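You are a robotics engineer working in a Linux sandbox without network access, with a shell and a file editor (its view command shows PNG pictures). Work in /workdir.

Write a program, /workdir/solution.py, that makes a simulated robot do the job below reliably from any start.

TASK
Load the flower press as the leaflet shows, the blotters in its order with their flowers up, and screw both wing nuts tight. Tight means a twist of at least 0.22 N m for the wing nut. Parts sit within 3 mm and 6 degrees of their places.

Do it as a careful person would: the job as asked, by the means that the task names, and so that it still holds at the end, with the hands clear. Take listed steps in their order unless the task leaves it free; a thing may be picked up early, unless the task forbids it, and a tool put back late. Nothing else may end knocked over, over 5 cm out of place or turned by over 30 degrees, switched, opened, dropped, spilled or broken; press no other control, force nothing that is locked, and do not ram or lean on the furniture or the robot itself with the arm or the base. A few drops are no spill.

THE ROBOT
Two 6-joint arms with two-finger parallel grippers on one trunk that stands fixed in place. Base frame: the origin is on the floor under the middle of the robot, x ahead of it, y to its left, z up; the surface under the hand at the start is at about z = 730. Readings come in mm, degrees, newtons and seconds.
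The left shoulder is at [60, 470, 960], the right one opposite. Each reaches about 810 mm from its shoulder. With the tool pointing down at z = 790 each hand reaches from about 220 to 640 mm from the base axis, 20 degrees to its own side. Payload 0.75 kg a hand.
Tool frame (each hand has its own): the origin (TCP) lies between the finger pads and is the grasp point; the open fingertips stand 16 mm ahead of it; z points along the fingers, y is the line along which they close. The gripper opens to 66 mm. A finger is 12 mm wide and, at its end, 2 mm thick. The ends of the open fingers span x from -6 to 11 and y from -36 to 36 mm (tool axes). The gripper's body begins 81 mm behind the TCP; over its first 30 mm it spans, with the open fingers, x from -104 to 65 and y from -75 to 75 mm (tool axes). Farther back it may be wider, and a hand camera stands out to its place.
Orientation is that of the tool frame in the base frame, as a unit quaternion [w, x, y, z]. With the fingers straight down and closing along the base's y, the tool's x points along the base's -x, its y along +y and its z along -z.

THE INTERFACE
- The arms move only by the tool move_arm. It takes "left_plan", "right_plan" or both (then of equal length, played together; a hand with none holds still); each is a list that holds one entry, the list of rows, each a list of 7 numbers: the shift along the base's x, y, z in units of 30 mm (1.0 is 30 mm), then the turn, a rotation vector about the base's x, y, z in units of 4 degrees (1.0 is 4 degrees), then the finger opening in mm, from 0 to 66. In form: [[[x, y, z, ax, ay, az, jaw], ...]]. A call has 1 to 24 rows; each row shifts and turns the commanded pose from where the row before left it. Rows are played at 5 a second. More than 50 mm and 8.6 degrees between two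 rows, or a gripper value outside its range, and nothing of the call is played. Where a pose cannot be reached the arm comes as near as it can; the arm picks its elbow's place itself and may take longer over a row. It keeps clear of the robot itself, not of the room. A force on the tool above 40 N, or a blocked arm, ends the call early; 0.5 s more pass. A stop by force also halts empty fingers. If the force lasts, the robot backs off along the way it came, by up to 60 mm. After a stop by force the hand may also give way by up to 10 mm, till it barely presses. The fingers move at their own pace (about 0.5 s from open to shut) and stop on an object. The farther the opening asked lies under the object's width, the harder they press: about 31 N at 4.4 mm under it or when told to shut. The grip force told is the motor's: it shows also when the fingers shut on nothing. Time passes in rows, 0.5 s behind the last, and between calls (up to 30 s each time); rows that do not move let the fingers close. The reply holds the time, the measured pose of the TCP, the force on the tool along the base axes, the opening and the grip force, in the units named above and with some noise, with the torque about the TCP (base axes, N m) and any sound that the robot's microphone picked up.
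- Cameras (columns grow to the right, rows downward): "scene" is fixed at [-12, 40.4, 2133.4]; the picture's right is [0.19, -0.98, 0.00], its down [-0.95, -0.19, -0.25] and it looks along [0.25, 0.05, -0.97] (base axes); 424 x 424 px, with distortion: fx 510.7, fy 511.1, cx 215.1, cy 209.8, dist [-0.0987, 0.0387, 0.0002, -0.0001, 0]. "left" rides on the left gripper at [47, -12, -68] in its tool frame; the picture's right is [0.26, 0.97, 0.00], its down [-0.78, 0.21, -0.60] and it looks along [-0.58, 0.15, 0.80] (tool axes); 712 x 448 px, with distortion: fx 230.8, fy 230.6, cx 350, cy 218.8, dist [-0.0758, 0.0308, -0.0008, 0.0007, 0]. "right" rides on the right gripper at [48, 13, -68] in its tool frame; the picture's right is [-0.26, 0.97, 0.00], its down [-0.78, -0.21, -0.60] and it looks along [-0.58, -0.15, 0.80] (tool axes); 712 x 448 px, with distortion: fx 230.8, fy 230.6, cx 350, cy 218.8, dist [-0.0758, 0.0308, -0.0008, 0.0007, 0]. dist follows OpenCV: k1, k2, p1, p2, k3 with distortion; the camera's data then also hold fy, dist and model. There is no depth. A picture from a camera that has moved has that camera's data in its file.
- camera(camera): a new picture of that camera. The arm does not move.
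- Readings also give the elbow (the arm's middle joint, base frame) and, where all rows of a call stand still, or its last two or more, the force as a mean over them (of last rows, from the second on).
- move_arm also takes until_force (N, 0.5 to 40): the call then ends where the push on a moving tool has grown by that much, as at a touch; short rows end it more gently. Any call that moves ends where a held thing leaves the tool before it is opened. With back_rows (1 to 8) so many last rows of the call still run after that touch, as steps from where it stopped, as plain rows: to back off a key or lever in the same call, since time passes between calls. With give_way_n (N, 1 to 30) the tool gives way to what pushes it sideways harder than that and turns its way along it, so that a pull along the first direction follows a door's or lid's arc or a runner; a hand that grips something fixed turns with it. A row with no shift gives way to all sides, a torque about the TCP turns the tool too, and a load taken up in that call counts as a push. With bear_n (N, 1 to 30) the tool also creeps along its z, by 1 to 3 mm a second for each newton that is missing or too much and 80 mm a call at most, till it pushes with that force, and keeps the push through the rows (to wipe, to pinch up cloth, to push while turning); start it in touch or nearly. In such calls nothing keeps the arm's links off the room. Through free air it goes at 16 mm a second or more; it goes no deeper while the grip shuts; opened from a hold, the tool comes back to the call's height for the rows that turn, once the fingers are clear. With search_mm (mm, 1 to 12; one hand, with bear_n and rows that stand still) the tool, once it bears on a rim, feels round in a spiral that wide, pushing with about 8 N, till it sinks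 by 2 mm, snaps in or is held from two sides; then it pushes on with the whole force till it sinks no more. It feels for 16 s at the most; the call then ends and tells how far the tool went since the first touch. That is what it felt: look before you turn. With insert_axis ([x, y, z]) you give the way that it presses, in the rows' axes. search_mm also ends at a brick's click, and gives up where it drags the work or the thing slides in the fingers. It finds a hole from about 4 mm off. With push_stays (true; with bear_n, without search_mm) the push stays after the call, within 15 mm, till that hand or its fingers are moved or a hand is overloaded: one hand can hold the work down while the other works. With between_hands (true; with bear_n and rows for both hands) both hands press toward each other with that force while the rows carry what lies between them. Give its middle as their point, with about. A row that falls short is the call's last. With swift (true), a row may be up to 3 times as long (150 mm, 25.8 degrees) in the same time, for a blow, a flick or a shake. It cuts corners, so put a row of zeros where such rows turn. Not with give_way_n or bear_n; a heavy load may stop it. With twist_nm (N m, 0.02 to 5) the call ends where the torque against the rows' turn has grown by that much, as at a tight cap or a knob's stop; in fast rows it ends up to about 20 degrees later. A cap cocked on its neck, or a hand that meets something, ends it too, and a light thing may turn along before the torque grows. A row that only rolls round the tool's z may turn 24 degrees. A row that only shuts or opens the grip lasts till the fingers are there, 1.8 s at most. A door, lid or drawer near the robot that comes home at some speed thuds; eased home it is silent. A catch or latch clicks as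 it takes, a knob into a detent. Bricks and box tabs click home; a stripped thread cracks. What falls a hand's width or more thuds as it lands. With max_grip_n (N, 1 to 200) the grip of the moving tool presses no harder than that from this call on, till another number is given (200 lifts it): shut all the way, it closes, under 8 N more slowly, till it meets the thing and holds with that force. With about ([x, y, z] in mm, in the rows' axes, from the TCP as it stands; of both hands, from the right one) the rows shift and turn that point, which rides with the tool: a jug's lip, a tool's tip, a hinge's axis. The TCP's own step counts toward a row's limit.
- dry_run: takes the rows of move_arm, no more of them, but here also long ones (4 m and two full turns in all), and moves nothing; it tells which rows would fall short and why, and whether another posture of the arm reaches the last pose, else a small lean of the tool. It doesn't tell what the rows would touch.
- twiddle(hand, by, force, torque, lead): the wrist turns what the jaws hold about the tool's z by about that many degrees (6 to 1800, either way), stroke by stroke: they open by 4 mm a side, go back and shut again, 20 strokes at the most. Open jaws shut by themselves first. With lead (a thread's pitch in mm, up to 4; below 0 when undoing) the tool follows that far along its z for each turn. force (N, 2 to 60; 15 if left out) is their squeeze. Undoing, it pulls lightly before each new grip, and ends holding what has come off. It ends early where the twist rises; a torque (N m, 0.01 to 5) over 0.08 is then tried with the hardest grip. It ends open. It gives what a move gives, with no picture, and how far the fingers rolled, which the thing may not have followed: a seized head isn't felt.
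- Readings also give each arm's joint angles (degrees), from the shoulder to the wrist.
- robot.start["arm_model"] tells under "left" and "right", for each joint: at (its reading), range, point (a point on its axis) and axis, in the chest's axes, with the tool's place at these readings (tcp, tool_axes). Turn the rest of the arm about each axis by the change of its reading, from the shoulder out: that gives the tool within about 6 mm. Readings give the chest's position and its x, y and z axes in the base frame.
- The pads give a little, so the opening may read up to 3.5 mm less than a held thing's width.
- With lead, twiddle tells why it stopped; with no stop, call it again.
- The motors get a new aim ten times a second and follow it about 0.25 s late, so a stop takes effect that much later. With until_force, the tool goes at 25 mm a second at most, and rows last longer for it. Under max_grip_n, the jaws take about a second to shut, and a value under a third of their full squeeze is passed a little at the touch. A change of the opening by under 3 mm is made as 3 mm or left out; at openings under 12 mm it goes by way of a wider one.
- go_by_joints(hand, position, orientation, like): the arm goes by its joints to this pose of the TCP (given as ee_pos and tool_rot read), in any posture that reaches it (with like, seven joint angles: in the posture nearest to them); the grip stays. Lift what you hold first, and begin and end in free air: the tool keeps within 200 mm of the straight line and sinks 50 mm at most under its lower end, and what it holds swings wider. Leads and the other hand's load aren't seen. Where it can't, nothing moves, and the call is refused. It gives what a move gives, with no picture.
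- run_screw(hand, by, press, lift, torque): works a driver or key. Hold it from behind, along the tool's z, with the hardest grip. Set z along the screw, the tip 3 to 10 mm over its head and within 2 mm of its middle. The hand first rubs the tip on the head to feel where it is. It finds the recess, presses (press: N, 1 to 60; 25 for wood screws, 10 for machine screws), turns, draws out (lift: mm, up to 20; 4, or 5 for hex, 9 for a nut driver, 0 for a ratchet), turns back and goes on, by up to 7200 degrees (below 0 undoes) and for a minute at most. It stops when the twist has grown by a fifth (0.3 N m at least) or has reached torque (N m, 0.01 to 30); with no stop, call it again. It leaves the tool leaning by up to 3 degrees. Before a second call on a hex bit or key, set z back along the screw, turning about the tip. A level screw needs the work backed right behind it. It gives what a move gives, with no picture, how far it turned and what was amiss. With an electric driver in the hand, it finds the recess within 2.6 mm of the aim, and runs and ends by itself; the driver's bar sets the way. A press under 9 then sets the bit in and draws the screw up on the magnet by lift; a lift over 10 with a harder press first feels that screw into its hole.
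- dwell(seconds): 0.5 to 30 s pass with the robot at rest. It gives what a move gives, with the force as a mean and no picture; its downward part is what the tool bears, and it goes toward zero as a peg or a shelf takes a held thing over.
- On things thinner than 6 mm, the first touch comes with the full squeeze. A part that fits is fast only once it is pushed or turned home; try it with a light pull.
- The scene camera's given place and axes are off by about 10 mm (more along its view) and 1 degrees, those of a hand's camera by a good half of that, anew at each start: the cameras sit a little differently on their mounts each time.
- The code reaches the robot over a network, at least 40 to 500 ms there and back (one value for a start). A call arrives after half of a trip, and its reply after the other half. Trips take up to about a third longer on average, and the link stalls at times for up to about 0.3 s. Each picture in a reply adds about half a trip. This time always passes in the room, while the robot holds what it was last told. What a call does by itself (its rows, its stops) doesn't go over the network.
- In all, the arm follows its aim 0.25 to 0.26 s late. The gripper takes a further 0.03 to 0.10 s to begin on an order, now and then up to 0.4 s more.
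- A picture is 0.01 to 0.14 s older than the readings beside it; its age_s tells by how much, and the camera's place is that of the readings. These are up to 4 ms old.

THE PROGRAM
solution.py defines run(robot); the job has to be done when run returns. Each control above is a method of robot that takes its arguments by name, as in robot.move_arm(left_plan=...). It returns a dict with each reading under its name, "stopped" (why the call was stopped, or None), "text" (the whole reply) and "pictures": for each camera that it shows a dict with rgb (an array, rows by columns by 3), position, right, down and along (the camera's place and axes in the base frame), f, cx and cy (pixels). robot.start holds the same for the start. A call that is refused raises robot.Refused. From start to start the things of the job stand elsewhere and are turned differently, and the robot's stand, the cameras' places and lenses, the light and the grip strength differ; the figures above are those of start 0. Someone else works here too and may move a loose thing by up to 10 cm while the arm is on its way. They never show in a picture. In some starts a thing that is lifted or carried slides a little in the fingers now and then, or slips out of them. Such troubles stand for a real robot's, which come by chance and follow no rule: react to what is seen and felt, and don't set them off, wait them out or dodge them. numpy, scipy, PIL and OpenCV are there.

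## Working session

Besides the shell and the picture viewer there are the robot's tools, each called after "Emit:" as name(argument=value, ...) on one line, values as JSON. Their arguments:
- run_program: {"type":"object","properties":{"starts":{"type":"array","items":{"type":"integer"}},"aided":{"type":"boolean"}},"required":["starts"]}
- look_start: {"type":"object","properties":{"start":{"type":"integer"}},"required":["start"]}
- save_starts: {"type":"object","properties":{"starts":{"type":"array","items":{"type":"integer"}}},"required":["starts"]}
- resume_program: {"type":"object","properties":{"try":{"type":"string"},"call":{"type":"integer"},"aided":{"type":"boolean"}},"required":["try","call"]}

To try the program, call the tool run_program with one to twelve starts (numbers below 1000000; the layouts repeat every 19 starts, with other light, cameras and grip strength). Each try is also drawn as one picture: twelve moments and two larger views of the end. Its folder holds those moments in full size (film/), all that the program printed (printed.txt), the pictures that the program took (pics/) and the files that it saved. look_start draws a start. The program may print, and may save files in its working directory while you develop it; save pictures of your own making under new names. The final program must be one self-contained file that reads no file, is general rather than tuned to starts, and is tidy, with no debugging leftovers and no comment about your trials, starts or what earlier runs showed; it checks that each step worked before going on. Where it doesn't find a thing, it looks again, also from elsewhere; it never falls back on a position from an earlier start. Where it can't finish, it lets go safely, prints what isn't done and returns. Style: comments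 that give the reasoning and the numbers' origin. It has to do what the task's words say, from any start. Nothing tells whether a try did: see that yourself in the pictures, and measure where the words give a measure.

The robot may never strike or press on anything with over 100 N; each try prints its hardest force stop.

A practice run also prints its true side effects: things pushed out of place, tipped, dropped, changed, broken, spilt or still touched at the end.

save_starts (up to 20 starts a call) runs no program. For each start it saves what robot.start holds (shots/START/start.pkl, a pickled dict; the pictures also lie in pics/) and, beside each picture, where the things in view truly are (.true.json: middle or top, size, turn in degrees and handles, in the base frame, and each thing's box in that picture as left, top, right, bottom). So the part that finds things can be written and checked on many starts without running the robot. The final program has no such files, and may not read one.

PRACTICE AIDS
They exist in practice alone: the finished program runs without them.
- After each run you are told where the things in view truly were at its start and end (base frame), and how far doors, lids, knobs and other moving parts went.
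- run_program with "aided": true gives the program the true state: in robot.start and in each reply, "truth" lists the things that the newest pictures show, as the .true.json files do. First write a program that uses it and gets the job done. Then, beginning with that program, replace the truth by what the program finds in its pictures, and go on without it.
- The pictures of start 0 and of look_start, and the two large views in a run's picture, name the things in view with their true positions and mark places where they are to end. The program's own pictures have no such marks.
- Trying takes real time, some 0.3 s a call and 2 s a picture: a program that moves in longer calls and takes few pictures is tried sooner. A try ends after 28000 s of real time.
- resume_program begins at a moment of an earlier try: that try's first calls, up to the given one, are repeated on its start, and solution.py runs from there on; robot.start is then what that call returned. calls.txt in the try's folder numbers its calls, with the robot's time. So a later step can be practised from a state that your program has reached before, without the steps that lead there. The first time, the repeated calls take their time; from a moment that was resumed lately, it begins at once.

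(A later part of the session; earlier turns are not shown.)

View /workdir/tmp/sc0.png

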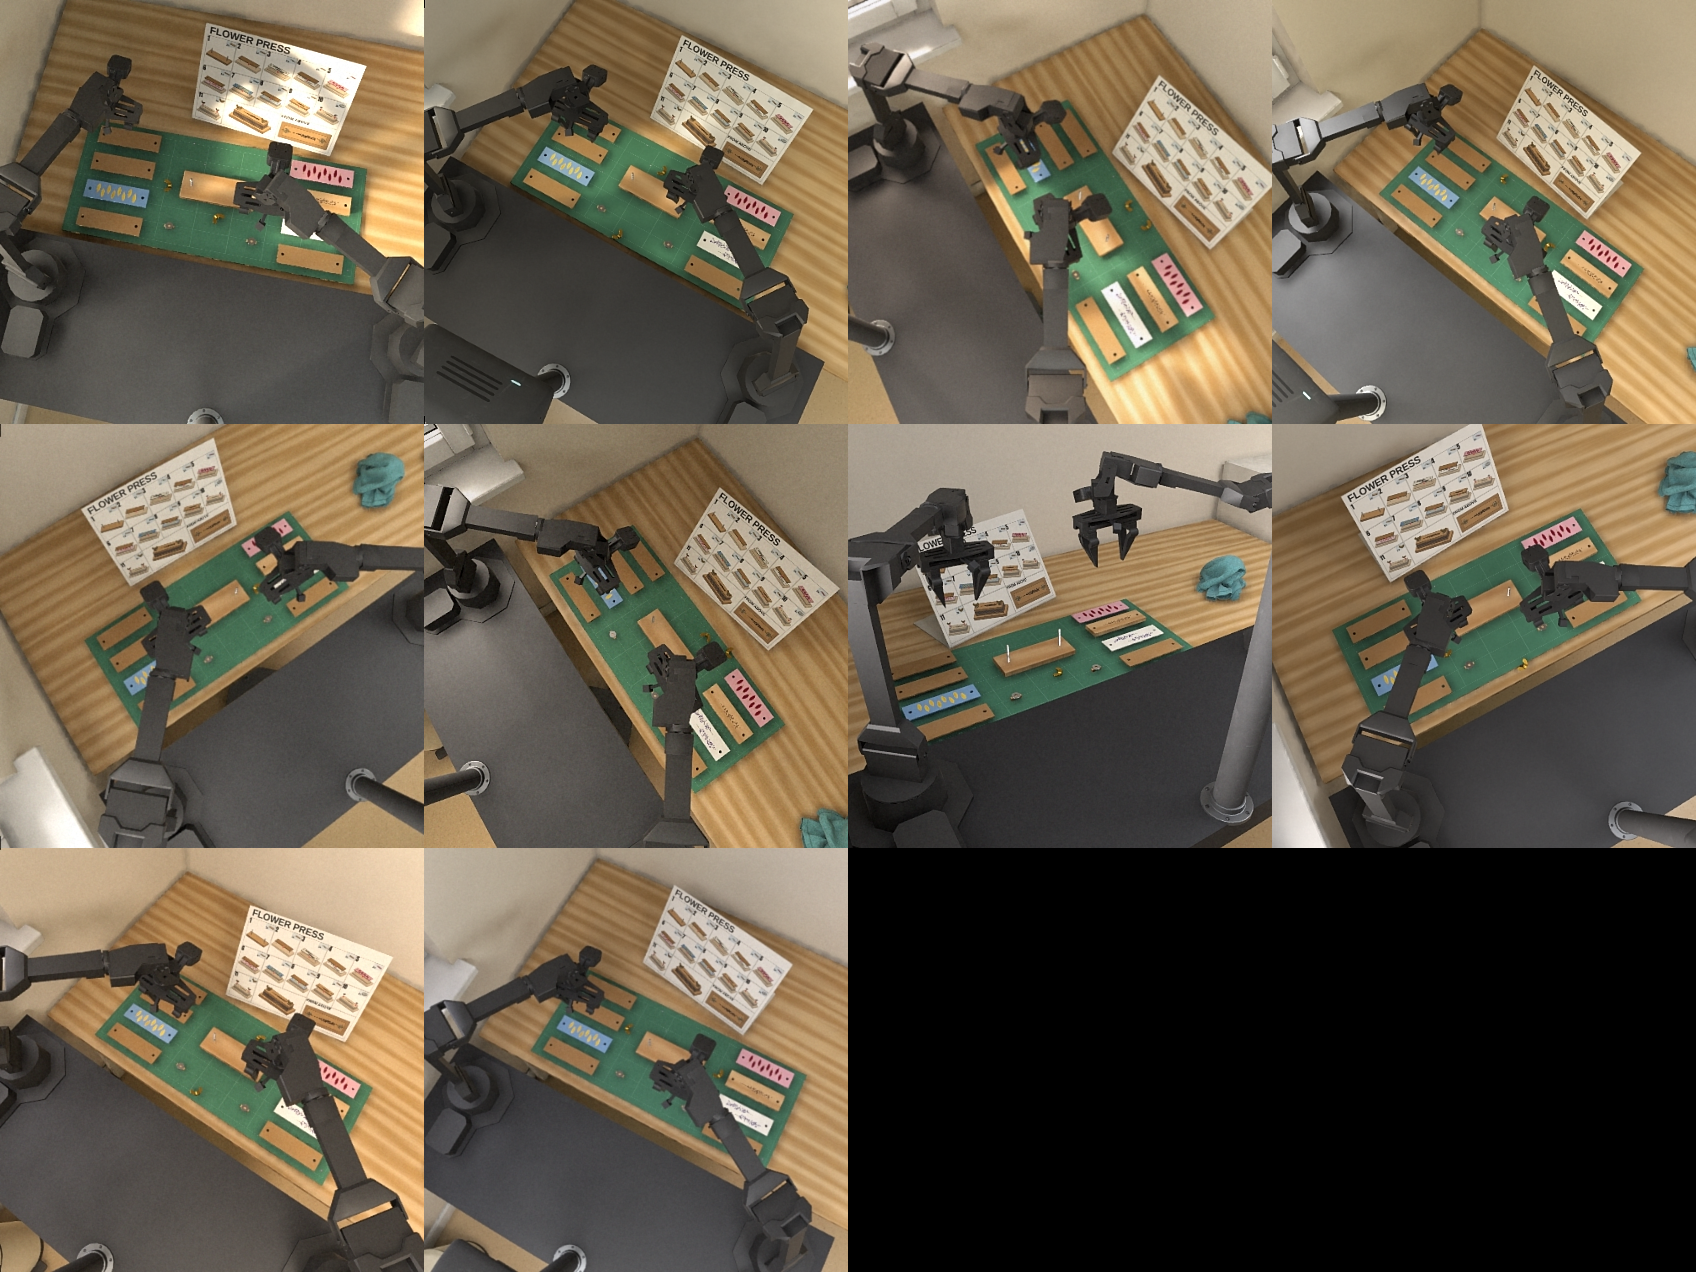

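View /workdir/tmp/sc1.png

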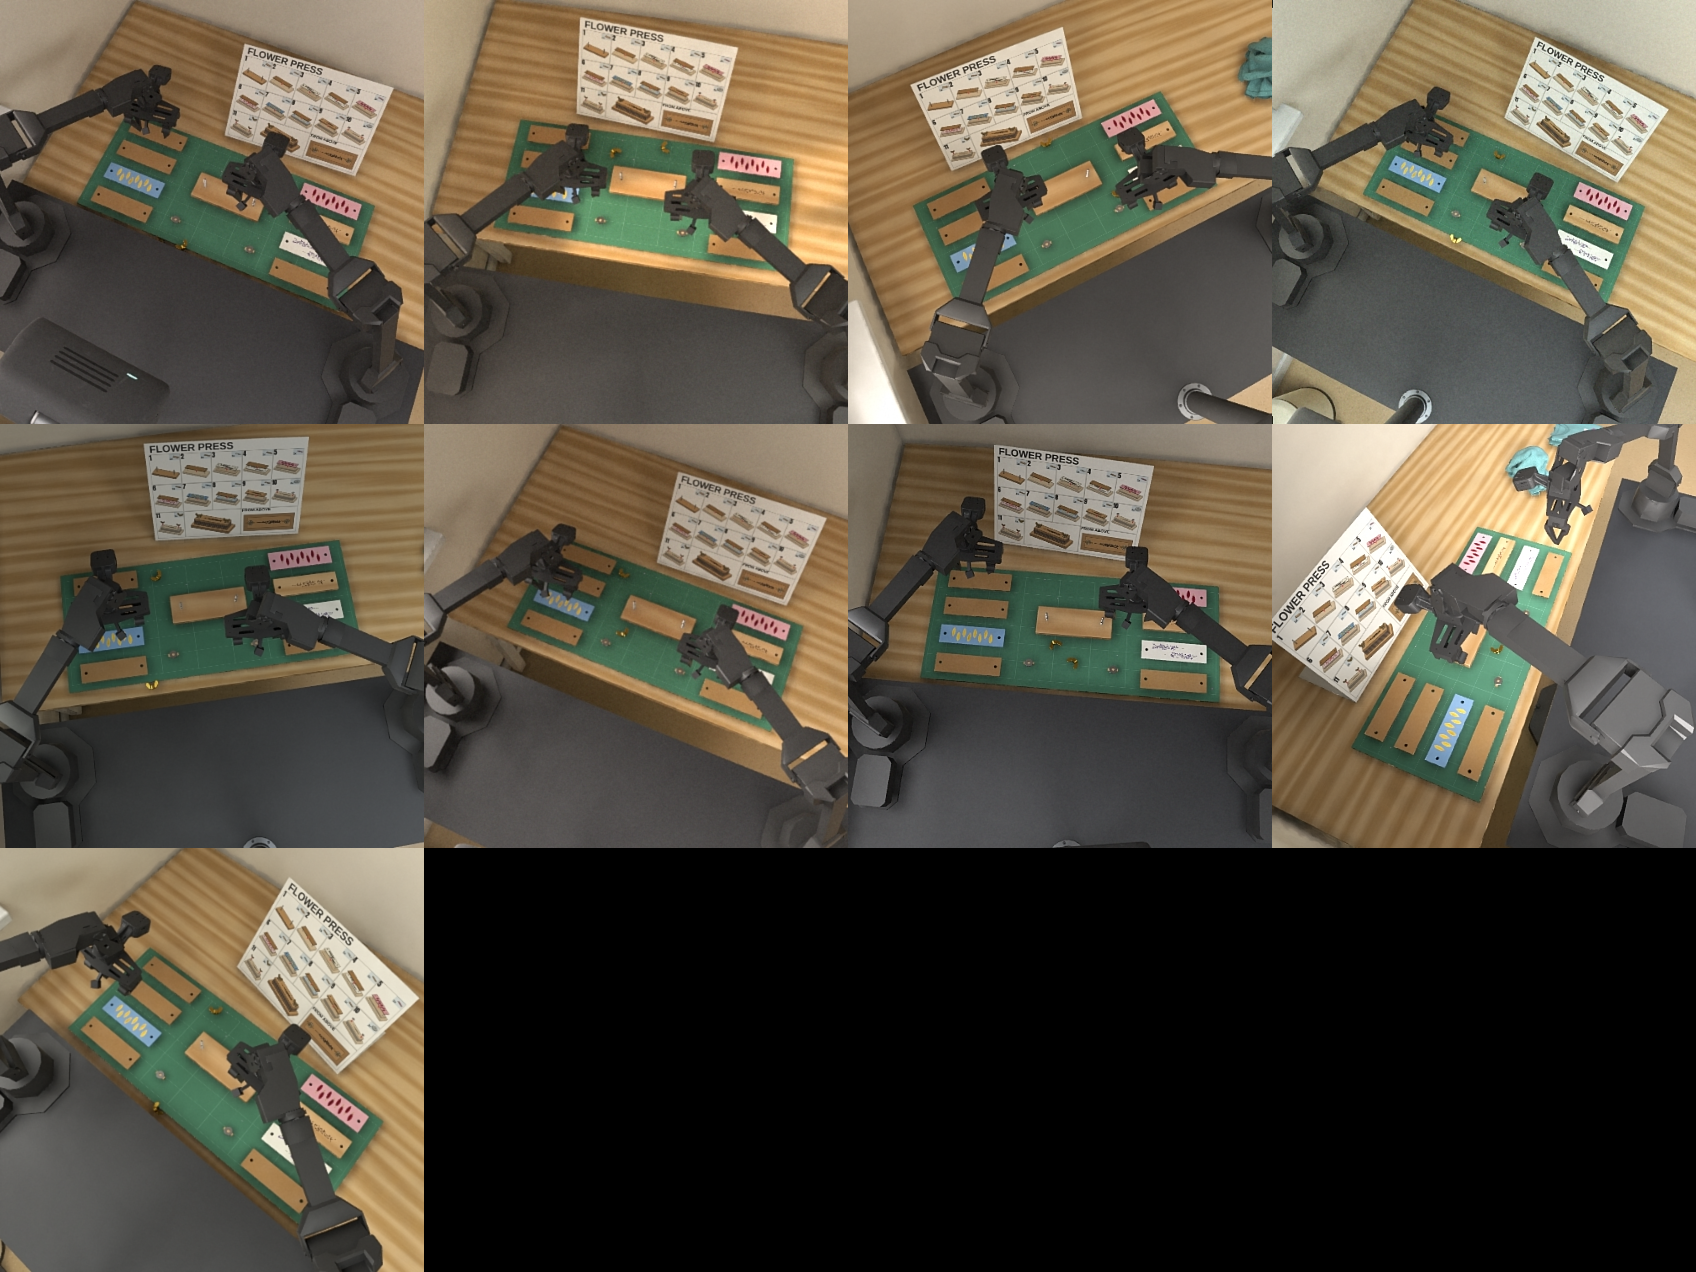

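```bash
cd /workdir; python3 -c "
import json,pickle,numpy as np
for i in range(19):
    T={}
    for c in ['scene','left','right']:
        for t in json.load(open(f'shots/{i}/pics/000_{c}.true.json'))['things']:
            T[(t['name'],tuple(t['centre']))]=t
    d=pickle.load(open(f'shots/{i}/start.pkl','rb'))
    print('==',i,d['left_ee_pos'],d['right_ee_pos'],d['pictures']['scene']['position'],d['pictures']['scene']['f'],d['pictures']['left']['f'],d['pictures']['right']['f'],d['pictures']['left']['rgb'].shape,d['chest position'])
    b=[t for t in T.values() if t['name']=='green craft board'][0]
    s=''
    for k,t in sorted(T.items()):
        if t['name'] in('green craft board','wing nut','flower press leaflet','press base') :
            print('   ',t['name'],t['centre'],t['yaw'],t['tilt'],t['foot_top_z'])
        else:
            s+=' %s%s/%d'%(t['name'][:3],(np.array(t['centre'])-b['centre']).astype(int).tolist(),t['yaw'])
    print('   ',s)
"
```

```text
== 0 [450.6, 356.4, 985.9] [284.6, -47.5, 1056.6] [ -12.    40.4 2133.4] 510.7 230.8 230.8 (448, 712, 3) [-0.0, -0.1, 960.0]
    green craft board [380.0, 80.0, 739.0] -90.0 0 [730.0, 749.0]
    press base [400.0, 80.0, 774.0] -90.0 0 [739.0, 809.0]
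    wing nut [323.0, 68.0, 746.0] -44.0 90 [739.0, 753.0]
    wing nut [389.0, 223.0, 746.0] -169.0 90 [739.0, 753.0]
     blu[-42, 280, 12]/-90 cor[-125, 280, 12]/-90 cor[-124, -280, 12]/-90 cor[41, 280, 12]/-90 cor[124, 280, 12]/-90 pin[125, -280, 12]/-90 pre[42, -280, 16]/-90 was[-105, -115, 9]/-90 was[-105, 115, 9]/-90 whi[-41, -280, 12]/-90
== 1 [354.2, 221.7, 1059.8] [339.7, -91.7, 978.4] [ -34.  -125.5 2113.6] 461.0 230.8 230.8 (448, 712, 3) [-0.1, 0.1, 960.0]
    flower press leaflet [701.0, -51.0, 863.0] -94.0 0 [730.0, 995.0]
    green craft board [380.0, 30.0, 739.0] -90.0 0 [730.0, 749.0]
    press base [400.0, 30.0, 774.0] -90.0 0 [739.0, 809.0]
    wing nut [229.0, 60.0, 746.0] 161.0 90 [739.0, 753.0]
    wing nut [472.0, 39.0, 746.0] 166.0 90 [739.0, 753.0]
     blu[-41, 280, 12]/-90 cor[-124, -280, 12]/-90 cor[-124, 280, 12]/-90 cor[42, 280, 12]/-90 cor[125, 280, 12]/-90 pin[124, -280, 12]/-90 pre[42, -280, 16]/-90 was[-105, -115, 9]/-90 was[-105, 115, 9]/-90 whi[-41, -280, 12]/-90
== 2 [314.3, 162.4, 1066.8] [277.3, -79.6, 1083.2] [ 138.1 -373.3 2074.7] 487.0 230.8 230.8 (448, 712, 3) [0.1, -0.0, 959.9]
    green craft board [430.0, 30.0, 739.0] -90.0 0 [730.0, 749.0]
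    press base [450.0, 30.0, 774.0] -90.0 0 [739.0, 809.0]
    wing nut [567.0, 18.0, 746.0] 57.0 90 [739.0, 753.0]
    wing nut [578.0, -62.0, 746.0] -165.0 90 [739.0, 753.0]
     blu[-41, 280, 12]/-90 cor[-124, -280, 12]/-90 cor[-124, 280, 12]/-90 cor[42, 280, 12]/-90 cor[125, 280, 12]/-90 pin[125, -280, 12]/-90 pre[42, -280, 16]/-90 was[-105, -115, 9]/-90 was[-105, 115, 9]/-90 whi[-41, -280, 12]/-90
== 3 [391.3, 283.7, 1065.0] [281.7, -62.1, 1064.1] [  12.4 -208.9 2099.2] 454.8 230.8 230.8 (448, 712, 3) [0.1, -0.1, 960.0]
    green craft board [430.0, 30.0, 739.0] -90.0 0 [730.0, 749.0]
    press base [450.0, 30.0, 774.0] -90.0 0 [739.0, 809.0]
    wing nut [466.0, -104.0, 746.0] -32.0 90 [739.0, 753.0]
    wing nut [561.0, 152.0, 746.0] 23.0 90 [739.0, 753.0]
     blu[-41, 280, 12]/-90 cor[-124, -280, 12]/-90 cor[-124, 280, 12]/-90 cor[42, 280, 12]/-90 cor[125, 280, 12]/-90 pin[125, -280, 12]/-90 pre[42, -280, 16]/-90 was[-105, -115, 9]/-90 was[-105, 115, 9]/-90 whi[-41, -280, 12]/-90
== 4 [369.3, 195.2, 1010.9] [339.2, -94.4, 1008.4] [ 207.7  195.8 1793. ] 340.4 230.8 230.8 (448, 712, 3) [0.1, 0.2, 960.1]
    green craft board [430.0, 30.0, 739.0] -90.0 0 [730.0, 749.0]
    press base [450.0, 30.0, 774.0] -90.0 0 [739.0, 809.0]
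    wing nut [429.0, -115.0, 746.0] -53.0 90 [739.0, 753.0]
    wing nut [542.0, 168.0, 746.0] 110.0 90 [739.0, 753.0]
     blu[-41, 280, 12]/-90 cor[-124, -280, 12]/-90 cor[-124, 280, 12]/-90 cor[42, 280, 12]/-90 cor[125, 280, 12]/-90 pin[125, -280, 12]/-90 pre[42, -280, 16]/-90 was[-105, -115, 9]/-90 was[-105, 115, 9]/-90 whi[-41, -280, 12]/-90
== 5 [351.6, 224.1, 986.5] [338.7, -95.9, 1010.3] [ 233.2 -133.6 1784.3] 352.0 230.8 230.8 (448, 712, 3) [-0.1, -0.0, 960.1]
    green craft board [430.0, 30.0, 739.0] -90.0 0 [730.0, 749.0]
    press base [450.0, 30.0, 774.0] -90.0 0 [739.0, 809.0]
    wing nut [563.0, -25.0, 746.0] -77.0 90 [739.0, 753.0]
    wing nut [592.0, -107.0, 746.0] 38.0 90 [739.0, 753.0]
     blu[-41, 280, 12]/-90 cor[-124, -280, 12]/-90 cor[-124, 280, 12]/-90 cor[42, 280, 12]/-90 cor[125, 280, 12]/-90 pin[125, -280, 12]/-90 pre[42, -280, 16]/-90 was[-105, -115, 9]/-90 was[-105, 115, 9]/-90 whi[-41, -280, 12]/-90
== 6 [336.5, 248.1, 1043.6] [280.6, -69.0, 1079.2] [-558.4  522.5 1538.7] 510.9 230.8 230.8 (448, 712, 3) [0.0, 0.1, 959.8]
    green craft board [430.0, 30.0, 739.0] -90.0 0 [730.0, 749.0]
    press base [450.0, 30.0, 774.0] -90.0 0 [739.0, 809.0]
    wing nut [251.0, 331.0, 737.0] 103.0 87 [724.0, 750.0]
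    wing nut [358.0, 9.0, 746.0] 137.0 90 [739.0, 753.0]
     blu[-41, 280, 12]/-90 cor[-124, -280, 12]/-90 cor[-124, 280, 12]/-90 cor[42, 280, 12]/-90 cor[125, 280, 12]/-90 pin[124, -280, 12]/-90 pre[42, -280, 16]/-90 was[-105, -115, 9]/-90 was[-105, 115, 9]/-90 whi[-41, -280, 12]/-90
== 7 [370.5, 190.7, 975.8] [283.7, -49.7, 1029.0] [  22.2  254.  2089.2] 507.1 230.8 230.8 (448, 712, 3) [-0.1, 0.2, 960.0]
    flower press leaflet [771.0, 34.0, 863.0] -84.0 0 [730.0, 995.0]
    green craft board [430.0, 30.0, 739.0] -90.0 0 [730.0, 749.0]
    press base [450.0, 30.0, 774.0] -90.0 0 [739.0, 809.0]
    wing nut [256.0, 14.0, 738.0] 119.0 80 [723.0, 754.0]
    wing nut [385.0, 188.0, 746.0] 66.0 90 [739.0, 753.0]
     blu[-42, 280, 12]/-90 cor[-125, 280, 12]/-90 cor[-124, -280, 12]/-90 cor[41, 280, 12]/-90 cor[124, 280, 12]/-90 pin[125, -280, 12]/-90 pre[42, -280, 16]/-90 was[-105, -115, 9]/-90 was[-105, 115, 9]/-90 whi[-41, -280, 12]/-90
== 8 [369.0, 195.5, 994.7] [334.4, -112.0, 1015.5] [  77.1 -142.2 1751.5] 348.3 230.8 230.8 (448, 712, 3) [0.0, -0.1, 959.8]
    green craft board [430.0, 30.0, 739.0] -90.0 0 [730.0, 749.0]
    press base [450.0, 30.0, 774.0] -90.0 0 [739.0, 809.0]
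    wing nut [287.0, 60.0, 746.0] 142.0 90 [739.0, 753.0]
    wing nut [538.0, -7.0, 746.0] -18.0 90 [739.0, 753.0]
     blu[-42, 280, 12]/-90 cor[-125, 280, 12]/-90 cor[-124, -280, 12]/-90 cor[41, 280, 12]/-90 cor[124, 280, 12]/-90 pin[125, -280, 12]/-90 pre[42, -280, 16]/-90 was[-105, -115, 9]/-90 was[-105, 115, 9]/-90 whi[-41, -280, 12]/-90
== 9 [389.9, 287.5, 1002.1] [281.5, -61.4, 1076.2] [  43.7  -92.5 2117.3] 451.0 230.8 230.8 (448, 712, 3) [0.2, 0.1, 960.0]
    green craft board [430.0, 30.0, 739.0] -90.0 0 [730.0, 749.0]
    press base [450.0, 30.0, 774.0] -90.0 0 [739.0, 809.0]
    wing nut [470.0, -129.0, 746.0] 147.0 90 [739.0, 753.0]
    wing nut [472.0, 193.0, 746.0] 8.0 90 [739.0, 753.0]
     blu[-41, 280, 12]/-90 cor[-124, -280, 12]/-90 cor[-124, 280, 12]/-90 cor[42, 280, 12]/-90 cor[125, 280, 12]/-90 pin[125, -280, 12]/-90 pre[42, -280, 16]/-90 was[-105, -115, 9]/-90 was[-105, 115, 9]/-90 whi[-41, -280, 12]/-90
== 10 [408.0, 255.4, 979.3] [281.1, -66.0, 1080.0] [-118.7 -137.9 2080.1] 487.9 230.8 230.8 (448, 712, 3) [-0.1, 0.0, 960.1]
    green craft board [380.0, 30.0, 739.0] -90.0 0 [730.0, 749.0]
    press base [400.0, 30.0, 774.0] -90.0 0 [739.0, 809.0]
    wing nut [213.0, 96.0, 746.0] 148.0 90 [739.0, 753.0]
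     blu[-41, 280, 12]/-90 cor[-124, -280, 12]/-90 cor[-124, 280, 12]/-90 cor[42, 280, 12]/-90 cor[125, 280, 12]/-90 pin[125, -280, 12]/-90 pre[42, -280, 16]/-90 was[-105, -115, 9]/-90 was[-105, 115, 9]/-90 whi[-41, -280, 12]/-90
== 11 [377.9, 231.8, 976.3] [348.1, -53.7, 1003.7] [   5.3   32.1 2114.4] 510.9 230.8 230.8 (448, 712, 3) [-0.0, 0.2, 960.1]
    flower press leaflet [777.0, 111.0, 863.0] -94.0 0 [730.0, 995.0]
    green craft board [480.0, 80.0, 739.0] -90.0 0 [730.0, 749.0]
    press base [500.0, 80.0, 774.0] -90.0 0 [739.0, 809.0]
    wing nut [584.0, 190.0, 746.0] -43.0 90 [739.0, 753.0]
    wing nut [621.0, 50.0, 746.0] 21.0 90 [739.0, 753.0]
     blu[-42, 280, 12]/-90 cor[-125, 280, 12]/-90 cor[-124, -280, 12]/-90 cor[41, 280, 12]/-90 cor[124, 280, 12]/-90 pin[125, -280, 12]/-90 pre[42, -280, 16]/-90 was[-105, -115, 9]/-90 was[-105, 115, 9]/-90 whi[-41, -280, 12]/-90
== 12 [369.6, 193.5, 1026.7] [276.2, -82.9, 1044.8] [  60.3  243.  2125.2] 505.7 230.8 230.8 (448, 712, 3) [0.1, 0.1, 960.0]
    flower press leaflet [733.0, 83.0, 863.0] -93.0 0 [730.0, 995.0]
    green craft board [430.0, 30.0, 739.0] -90.0 0 [730.0, 749.0]
    press base [450.0, 30.0, 774.0] -90.0 0 [739.0, 809.0]
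    wing nut [366.0, -103.0, 746.0] 70.0 90 [739.0, 753.0]
    wing nut [598.0, 12.0, 746.0] 91.0 90 [739.0, 753.0]
     blu[-42, 280, 12]/-90 cor[-125, 280, 12]/-90 cor[-124, -280, 12]/-90 cor[41, 280, 12]/-90 cor[124, 280, 12]/-90 pin[125, -280, 12]/-90 pre[42, -280, 16]/-90 was[-105, -115, 9]/-90 was[-105, 115, 9]/-90 whi[-41, -280, 12]/-90
== 13 [413.2, 256.5, 989.8] [284.1, -50.1, 1062.1] [  67.1  -68.6 2124.3] 461.4 230.8 230.8 (448, 712, 3) [0.1, 0.1, 960.1]
    green craft board [430.0, 30.0, 739.0] -90.0 0 [730.0, 749.0]
    press base [450.0, 30.0, 774.0] -90.0 0 [739.0, 809.0]
    wing nut [255.0, 113.0, 740.0] 90.0 74 [730.0, 749.0]
    wing nut [554.0, 105.0, 746.0] 88.0 90 [739.0, 753.0]
     blu[-42, 280, 12]/-90 cor[-125, 280, 12]/-90 cor[-124, -280, 12]/-90 cor[41, 280, 12]/-90 cor[124, 280, 12]/-90 pin[125, -280, 12]/-90 pre[42, -280, 16]/-90 was[-105, -115, 9]/-90 was[-105, 115, 9]/-90 whi[-41, -280, 12]/-90
== 14 [343.0, 238.0, 1079.4] [283.0, -53.9, 1047.2] [  41.9   96.6 2123. ] 510.9 230.8 230.8 (448, 712, 3) [-0.0, -0.1, 960.0]
    green craft board [430.0, 30.0, 739.0] -90.0 0 [730.0, 749.0]
    press base [450.0, 30.0, 774.0] -90.0 0 [739.0, 809.0]
    wing nut [251.0, 212.0, 737.0] 94.0 87 [724.0, 750.0]
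    wing nut [556.0, 163.0, 746.0] 132.0 90 [739.0, 753.0]
     blu[-42, 280, 12]/-90 cor[-125, 280, 12]/-90 cor[-124, -280, 12]/-90 cor[41, 280, 12]/-90 cor[124, 280, 12]/-90 pin[125, -280, 12]/-90 pre[42, -280, 16]/-90 was[-105, -115, 9]/-90 was[-105, 115, 9]/-90 whi[-41, -280, 12]/-90
== 15 [369.9, 307.4, 1014.5] [338.2, -95.8, 975.2] [ -32.7  -78.9 2090.6] 491.3 230.8 230.8 (448, 712, 3) [0.1, -0.1, 960.0]
    green craft board [480.0, 80.0, 739.0] -90.0 0 [730.0, 749.0]
    press base [500.0, 80.0, 774.0] -90.0 0 [739.0, 809.0]
    wing nut [421.0, 160.0, 746.0] 132.0 90 [739.0, 753.0]
    wing nut [600.0, 234.0, 746.0] 75.0 90 [739.0, 753.0]
     blu[-42, 280, 12]/-90 cor[-125, 280, 12]/-90 cor[-124, -280, 12]/-90 cor[41, 280, 12]/-90 cor[124, 280, 12]/-90 pin[125, -280, 12]/-90 pre[42, -280, 16]/-90 was[-105, -115, 9]/-90 was[-105, 115, 9]/-90 whi[-41, -280, 12]/-90
== 16 [424.8, 274.8, 1019.4] [339.5, -95.0, 999.1] [ -69.5   19.6 2105.5] 510.9 230.8 230.8 (448, 712, 3) [0.1, -0.1, 960.0]
    flower press leaflet [719.0, 70.0, 863.0] -94.0 0 [730.0, 995.0]
    green craft board [380.0, 30.0, 739.0] -90.0 0 [730.0, 749.0]
    press base [400.0, 30.0, 774.0] -90.0 0 [739.0, 809.0]
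    wing nut [287.0, 24.0, 746.0] -134.0 90 [739.0, 753.0]
    wing nut [334.0, 78.0, 746.0] -61.0 90 [739.0, 753.0]
     blu[-41, 280, 12]/-90 cor[-124, -280, 12]/-90 cor[-124, 280, 12]/-90 cor[42, 280, 12]/-90 cor[125, 280, 12]/-90 pin[124, -280, 12]/-90 pre[42, -280, 16]/-90 was[-105, -115, 9]/-90 was[-105, 115, 9]/-90 whi[-41, -280, 12]/-90
== 17 [376.0, 313.2, 1018.5] [285.9, -37.8, 1041.8] [ 206.9  636.5 1657. ] 378.2 230.8 230.8 (448, 712, 3) [-0.1, 0.0, 959.8]
    flower press leaflet [742.0, 222.0, 863.0] -91.0 0 [730.0, 995.0]
    green craft board [430.0, 130.0, 739.0] -90.0 0 [730.0, 749.0]
    press base [450.0, 130.0, 774.0] -90.0 0 [739.0, 809.0]
    wing nut [361.0, 157.0, 746.0] 36.0 90 [739.0, 753.0]
    wing nut [488.0, -3.0, 746.0] 175.0 90 [739.0, 753.0]
     blu[-42, 280, 12]/-90 cor[-125, 280, 12]/-90 cor[-124, -280, 12]/-90 cor[41, 280, 12]/-90 cor[124, 280, 12]/-90 pin[125, -280, 12]/-90 pre[42, -280, 16]/-90 was[-105, -115, 9]/-90 was[-105, 115, 9]/-90 whi[-41, -280, 12]/-90
== 18 [341.9, 393.5, 977.3] [352.0, 9.4, 951.8] [ 136.3  -71.2 1772.7] 404.6 230.8 230.8 (448, 712, 3) [-0.1, -0.0, 960.1]
    flower press leaflet [716.0, 73.0, 863.0] -102.0 0 [730.0, 995.0]
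    green craft board [380.0, 130.0, 739.0] -90.0 0 [730.0, 749.0]
    press base [400.0, 130.0, 774.0] -90.0 0 [739.0, 809.0]
    wing nut [204.0, 192.0, 738.0] 64.0 83 [724.0, 752.0]
    wing nut [511.0, 252.0, 746.0] 130.0 90 [739.0, 753.0]
     blu[-41, 280, 12]/-90 cor[-124, -280, 12]/-90 cor[-124, 280, 12]/-90 cor[42, 280, 12]/-90 cor[125, 280, 12]/-90 pin[125, -280, 12]/-90 pre[42, -280, 16]/-90 was[-105, -115, 9]/-90 was[-105, 115, 9]/-90 whi[-41, -280, 12]/-90
```

```bash
cd /workdir; cat > solution.py <<'EOF'
import numpy as np, pickle
from scipy.spatial.transform import Rotation as Rot
DOWN=np.diag([-1.,1,-1])
def qR(q): return Rot.from_quat([q[1],q[2],q[3],q[0]]).as_matrix()
def Rz(a): return Rot.from_euler('z',a,degrees=True).as_matrix()
def Ry(a): return Rot.from_euler('y',a,degrees=True).as_matrix()
def run(robot):
    S=robot.start
    cmd={h:[np.array(S[h+'_ee_pos']),qR(S[h+'_tool_rot'])] for h in('left','right')}
    def go(h,p,R,jaw=66,**kw):
        p=np.array(p,float)
        d=p-cmd[h][0]; w=Rot.from_matrix(R@cmd[h][1].T).as_rotvec(degrees=True)
        n=int(max(1,np.ceil(np.linalg.norm(d)/30),np.ceil(np.linalg.norm(w)/7)))
        rows=[list(d/n/30)+list(w/n/4)+[jaw]]*n+[[0]*6+[jaw]]*2
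        r=robot.move_arm(**{h+'_plan':[rows]},**kw)
        cmd[h]=[p,R]
        print(h,'cmd',p,'got',r[h+'_ee_pos'],Rot.from_matrix(qR(r[h+'_tool_rot'])@R.T).as_rotvec(degrees=True).round(1),r[h+'_contact_force'],r['stopped'],list(r['pictures']),r['time'])
        return r
    r=go('left',[400,330,950],DOWN)
    print(r['text']); print(r.keys())
    print(S.get('truth'))
    r=go('right',[500,0,950],Ry(-15)@DOWN)
    r=robot.camera(camera='right'); print(r['text'])
    go('right',[560,-40,900],Ry(-15)@DOWN); robot.camera(camera='right')
    go('right',[470,-40,850],DOWN); robot.camera(camera='right')
    go('right',[480,39,800],DOWN); robot.camera(camera='right')
    go('right',[480,39,860],DOWN)
    go('right',[400,30,850],DOWN); robot.camera(camera='right')
    go('right',[400,-45,840],DOWN); robot.camera(camera='right')
    go('right',[275,-85,840],DOWN)
    go('right',[275,-85,790],DOWN); robot.camera(camera='right')
    go('right',[275,-85,840],DOWN)
    go('right',[339,-250,840],Rz(90)@DOWN); robot.camera(camera='right')
    go('right',[339,-250,790],Rz(90)@DOWN); robot.camera(camera='right')
    go('right',[339,-250,900],Rz(90)@DOWN); robot.camera(camera='right')
    robot.camera(camera='scene')
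EOF
```

```text
(no output)
```

Emit:
run_program(starts=[1], aided=true)

```text
start 1: the program ran to its end; ended at 33 s after 25 calls; force stops 0; side effects: none; picture: runs/003_start1/film.png
truly, at the start (base frame, mm): corrugated card middle [256.0, 310.0, 751.0], turned -90.0 degrees; white blotter middle [339.0, -250.0, 751.0], turned -90.0 degrees; corrugated card middle [422.0, 310.0, 751.0], turned -90.0 degrees; pink blotter middle [504.0, -250.0, 751.0], turned -90.0 degrees; corrugated card middle [256.0, -250.0, 751.0], turned -90.0 degrees; blue blotter middle [339.0, 310.0, 751.0], turned -90.0 degrees; corrugated card middle [505.0, 310.0, 751.0], turned -90.0 degrees; press top board middle [422.0, -250.0, 755.0], turned -90.0 degrees; washer middle [275.0, 145.0, 748.0], turned -90.0 degrees; washer middle [275.0, -85.0, 748.0], turned -90.0 degrees; wing nut middle [229.0, 60.0, 746.0], turned 161.0 degrees; wing nut middle [472.0, 39.0, 746.0], turned 166.0 degrees; press base middle [400.0, 30.0, 774.0], turned -90.0 degrees; green craft board middle [380.0, 30.0, 739.0], turned -90.0 degrees; flower press leaflet middle [701.0, -51.0, 863.0], turned -94.0 degrees
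truly, at the end (base frame, mm): corrugated card middle [256.0, 310.0, 751.0], turned -90.0 degrees; white blotter middle [339.0, -250.0, 751.0], turned -90.0 degrees; corrugated card middle [422.0, 310.0, 751.0], turned -90.0 degrees; pink blotter middle [504.0, -250.0, 751.0], turned -90.0 degrees; corrugated card middle [256.0, -250.0, 751.0], turned -90.0 degrees; blue blotter middle [339.0, 310.0, 751.0], turned -90.0 degrees; corrugated card middle [505.0, 310.0, 751.0], turned -90.0 degrees; press top board middle [422.0, -250.0, 755.0], turned -90.0 degrees; washer middle [275.0, 145.0, 748.0], turned -90.0 degrees; washer middle [275.0, -85.0, 748.0], turned -90.0 degrees; wing nut middle [229.0, 60.0, 746.0], turned 161.0 degrees; wing nut middle [472.0, 39.0, 746.0], turned 166.0 degrees; press base middle [400.0, 30.0, 774.0], turned -90.0 degrees; green craft board middle [380.0, 30.0, 739.0], turned -90.0 degrees
, 'yaw': -90.0, 'tilt': 0, 'foot_top_z': [749.0, 753.0]}, {'name': 'press top board', 'centre': [422.0, -250.0, 755.0], 'size': [180.0, 52.0, 12.0], 'yaw': -90.0, 'tilt': 0, 'foot_top_z': [749.0, 761.0]}, {'name': 'washer', 'centre': [275.0, 145.0, 748.0], 'size': [22.0, 22.0, 3.0], 'yaw': -90.0, 'tilt': 0, 'foot_top_z': [747.0, 750.0]}, {'name': 'washer', 'centre': [275.0, -85.0, 748.0], 'size': [22.0, 22.0, 3.0], 'yaw': -90.0, 'tilt': 0, 'foot_top_z': [747.0, 750.0]}, {'name': 'wing nut', 'centre': [229.0, 60.0, 746.0], 'size': [36.0, 14.0, 20.0], 'yaw': 161.0, 'tilt': 90, 'foot_top_z': [739.0, 753.0]}, {'name': 'wing nut', 'centre': [472.0, 39.0, 746.0], 'size': [36.0, 14.0, 20.0], 'yaw': 166.0, 'tilt': 90, 'foot_top_z': [739.0, 753.0]}, {'name': 'press base', 'centre': [400.0, 30.0, 774.0], 'size': [210.0, 80.0, 70.0], 'yaw': -90.0, 'tilt':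 0, 'foot_top_z': [739.0, 809.0]}, {'name': 'green craft board', 'centre': [380.0, 30.0, 739.0], 'size': [820.0, 340.0, 19.0], 'yaw': -90.0, 'tilt': 0, 'foot_top_z': [730.0, 749.0]}, {'name': 'flower press leaflet', 'centre': [701.0, -51.0, 863.0], 'size': [420.0, 193.0, 265.0], 'yaw': -94.0, 'tilt': 0, 'foot_top_z': [730.0, 995.0]}]
right cmd [500.   0. 950.] got [457.2, -22.5, 955.0] [-0.1  4.2  0.6] [-3.1, -2.8, 0.0] None [] 4.6
taken
right cmd [560. -40. 900.] got [520.4, -65.5, 907.8] [0.  3.7 0. ] [-1.1, -0.5, 2.2] None [] 6.8
right cmd [470. -40. 850.] got [427.9, -67.3, 843.2] [-1.1  4.6  0. ] [7.0, 7.5, -1.9] None [] 9.4
right cmd [480.  39. 800.] got [435.5, -9.3, 828.6] [0.2 3.3 0.1] [-5.1, -6.6, 4.0] None [] 11.3
right cmd [480.  39. 860.] got [433.9, -9.6, 836.5] [0.1 3.7 0.1] [0.0, -0.1, 0.8] None [] 12.9
right cmd [400.  30. 850.] got [352.3, -21.5, 815.6] [-1.1  4.4  0.2] [5.1, 8.6, -1.6] None [] 14.9
right cmd [400. -45. 840.] got [352.1, -95.2, 810.8] [-0.7  4.4  0. ] [4.9, 5.0, -2.0] None [] 17.2
right cmd [275. -85. 840.] got [229.5, -135.7, 817.8] [-0.3  3.8  0.1] [2.4, 3.5, -1.3] None [] 19.9
right cmd [275. -85. 790.] got [231.1, -132.9, 775.6] [0.7 3.2 0. ] [0.1, 0.4, 1.4] None [] 21.5
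right cmd [275. -85. 840.] got [227.1, -138.8, 814.1] [-0.8  4.2 -0.1] [0.5, -0.3, -3.0] None [] 23.7
right cmd [ 339. -250.  840.] got [291.2, -298.0, 821.1] [-3.7  1.9  0.1] [2.1, 2.0, -1.5] None [] 27.6
right cmd [ 339. -250.  790.] got [292.8, -296.6, 776.8] [-3.2  1.4  0.1] [0.6, 0.2, 1.8] None [] 29.7
right cmd [ 339. -250.  900.] got [289.0, -300.6, 878.3] [-4.3  2.4  0. ] [-0.9, -0.1, -3.5] None [] 32.2
```

```bash
cd /workdir; ls runs/003_start1 runs/003_start1/*/; cut -c1-400 runs/003_start1/printed.txt | head -30; cat runs/003_start1/calls.txt | cut -c1-300
```

```text
runs/003_start1:
calls.txt
film
film.png
pics
printed.txt
solution.py

runs/003_start1/film/:
00_0s.png
01_7s.png
02_7s.png
03_13s.png
04_13s.png
05_20s.png
06_20s.png
07_28s.png
08_28s.png
09_33s.png
10_33s.png
11_33s.png

runs/003_start1/pics/:
000_left.json
000_left.png
000_right.json
000_right.png
000_scene.json
000_scene.png
003_right.json
003_right.png
006_right.json
006_right.png
008_right.json
008_right.png
010_right.json
010_right.png
014_right.json
014_right.png
016_right.json
016_right.png
020_right.json
020_right.png
024_right.json
024_right.png
026_right.json
026_right.png
028_right.json
028_right.png
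029_scene.json
029_scene.png
left cmd [400. 330. 950.] got [398.8, 331.1, 954.8] [-0.1 -0.3  0.2] [-0.2, 0.3, 1.7] None [] 2.5
time: 2.5
left_ee_pos: [398.8, 331.1, 954.8]
left_tool_rot: [0.003, -0.002, 1.0, -0.001]
left_contact_force: [-0.2, 0.3, 1.7]
left_mean force: [0.26, -0.27, 1.54]
left_ft_torque: [0.08, 0.04, -0.03]
left_opening: 65.9
left_grip_force: 0.1
left_joint angles: [22.3, 4.4, 0.0, 105.1, 0.0, 70.2, 22.4]
left_elbow: [136.0, 439.0, 1255.0]
right_ee_pos: [339.6, -91.7, 978.4]
right_tool_rot: [-0.004, -0.003, 1.0, -0.007]
right_contact_force: [-1.1, -0.2, -0.1]
right_mean force: [-0.27, -0.23, -0.62]
right_ft_torque: [0.07, -0.03, 0.01]
right_opening: 65.9
right_grip_force: 0.1
right_joint angles: [53.5, 23.8, 0.0, 72.4, 0.0, 84.8, 53.2]
right_elbow: [163.9, -329.1, 1210.0]
left joints allow a turn about the tool's z of: [190.0, -150.0]
chest position: [-0.1, 0.1, 960.0]
chest axes: [[1.0, 0.0, 0.0], [0.0, 1.0, 0.0], [0.0, 0.0, 1.0]]
dict_keys(['stopped', 'text', 'time', 'left_ee_pos', 'left_tool_rot', 'left_contact_force', 'left_mean force', 'left_ft_torque', 'left_opening', 'left_grip_force', 'left_joint angles', 'left_elbow', 'right_ee_pos', 'right_tool_rot', 'right_contact_force', 'right_mean force', 'right_ft_torque', 'right_opening', 'right_grip_force', 'right_joint angles', 'right_elbow', "left joints allow a turn about
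[{'name': 'corrugated card', 'centre': [256.0, 310.0, 751.0], 'size': [180.0, 52.0, 4.0], 'yaw': -90.0, 'tilt': 0, 'foot_top_z': [749.0, 753.0]}, {'name': 'white blotter', 'centre': [339.0, -250.0, 751.0], 'size': [180.0, 52.0, 4.0], 'yaw': -90.0, 'tilt': 0, 'foot_top_z': [749.0, 752.0]}, {'name': 'corrugated card', 'centre': [422.0, 310.0, 751.0], 'size': [180.0, 52.0, 4.0], 'yaw': -90.0, 'tilt':
right cmd [500.   0. 950.] got [457.2, -22.5, 955.0] [-0.1  4.2  0.6] [-3.1, -2.8, 0.0] None [] 4.6
taken
right cmd [560. -40. 900.] got [520.4, -65.5, 907.8] [0.  3.7 0. ] [-1.1, -0.5, 2.2] None [] 6.8
right cmd [470. -40. 850.] got [427.9, -67.3, 843.2] [-1.1  4.6  0. ] [7.0, 7.5, -1.9] None [] 9.4
right cmd [480.  39. 800.] got [435.5, -9.3, 828.6] [0.2 3.3 0.1] [-5.1, -6.6, 4.0] None [] 11.3
1 2.5 s move_arm
2 4.6 s move_arm
3 4.9 s camera
4 6.8 s move_arm
5 7.2 s camera
6 9.4 s move_arm
7 9.7 s camera
8 11.3 s move_arm
9 11.7 s camera
10 12.9 s move_arm
11 14.9 s move_arm
12 15.2 s camera
13 17.2 s move_arm
14 17.6 s camera
15 19.9 s move_arm
16 21.5 s move_arm
17 21.9 s camera
18 23.7 s move_arm
19 27.6 s move_arm
20 27.8 s camera
21 29.7 s move_arm
22 30.0 s camera
23 32.2 s move_arm
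24 32.5 s camera
25 33.1 s camera
```

View /workdir/runs/003_start1/film.png

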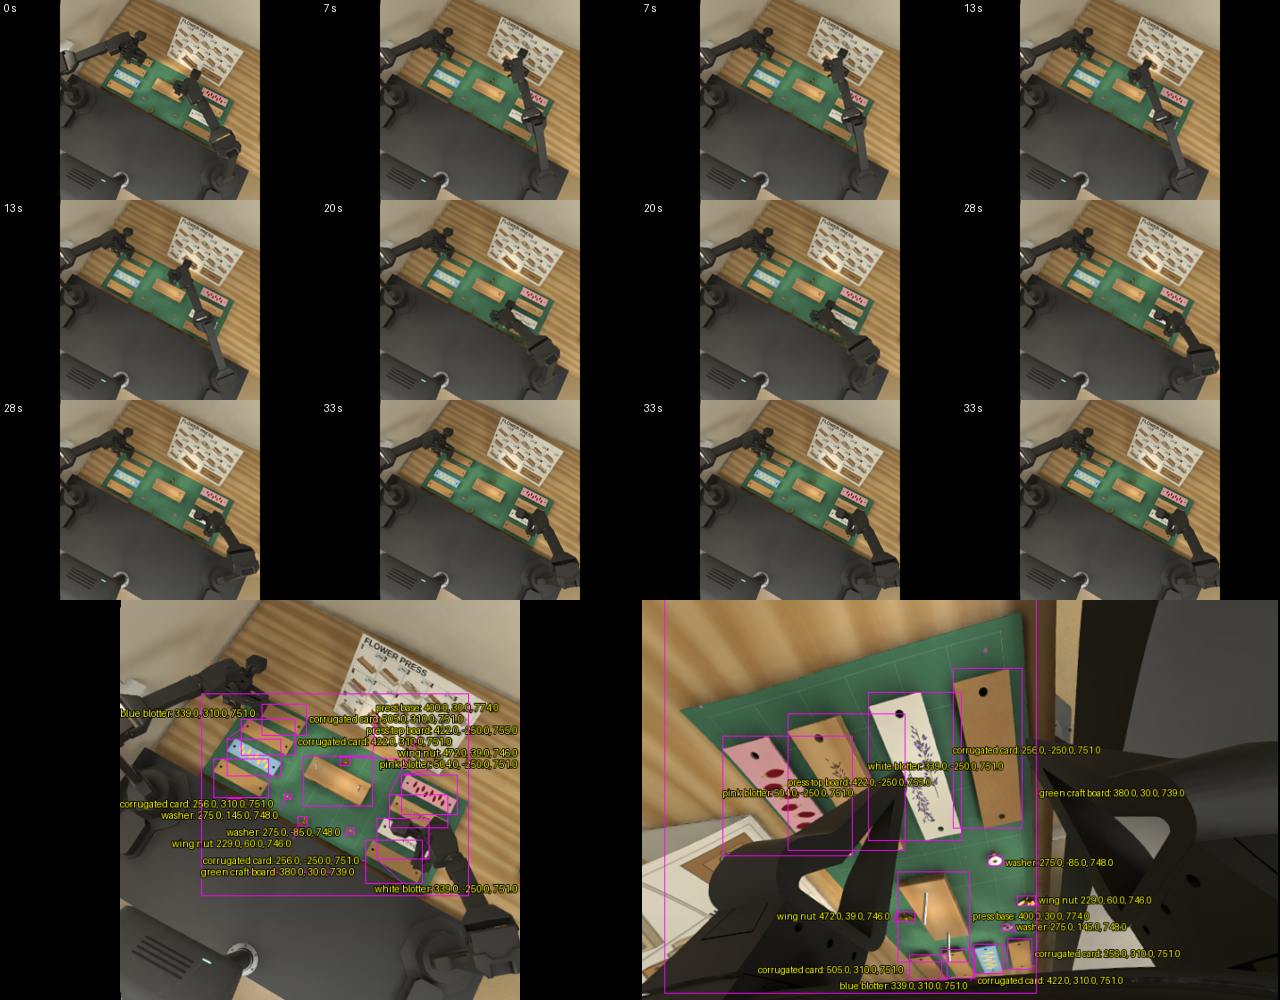

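```bash
cd /workdir; python3 -c "
import cv2,numpy as np
a=cv2.imread('runs/003_start1/pics/003_right.png');b=cv2.imread('runs/003_start1/pics/006_right.png')
cv2.imwrite('tmp/a.png',cv2.resize(np.vstack([a[::-1,::-1],b[::-1,::-1]]),None,fx=1.7,fy=1.7,interpolation=cv2.INTER_CUBIC))
ims=[cv2.imread(f'runs/003_start1/pics/{i:03d}_right.png') for i in (8,10,14,16,20,24)]
cv2.imwrite('tmp/b.png',np.vstack([np.hstack(ims[r*2:r*2+2]) for r in range(3)]))
"
```

```text
(no output)
```

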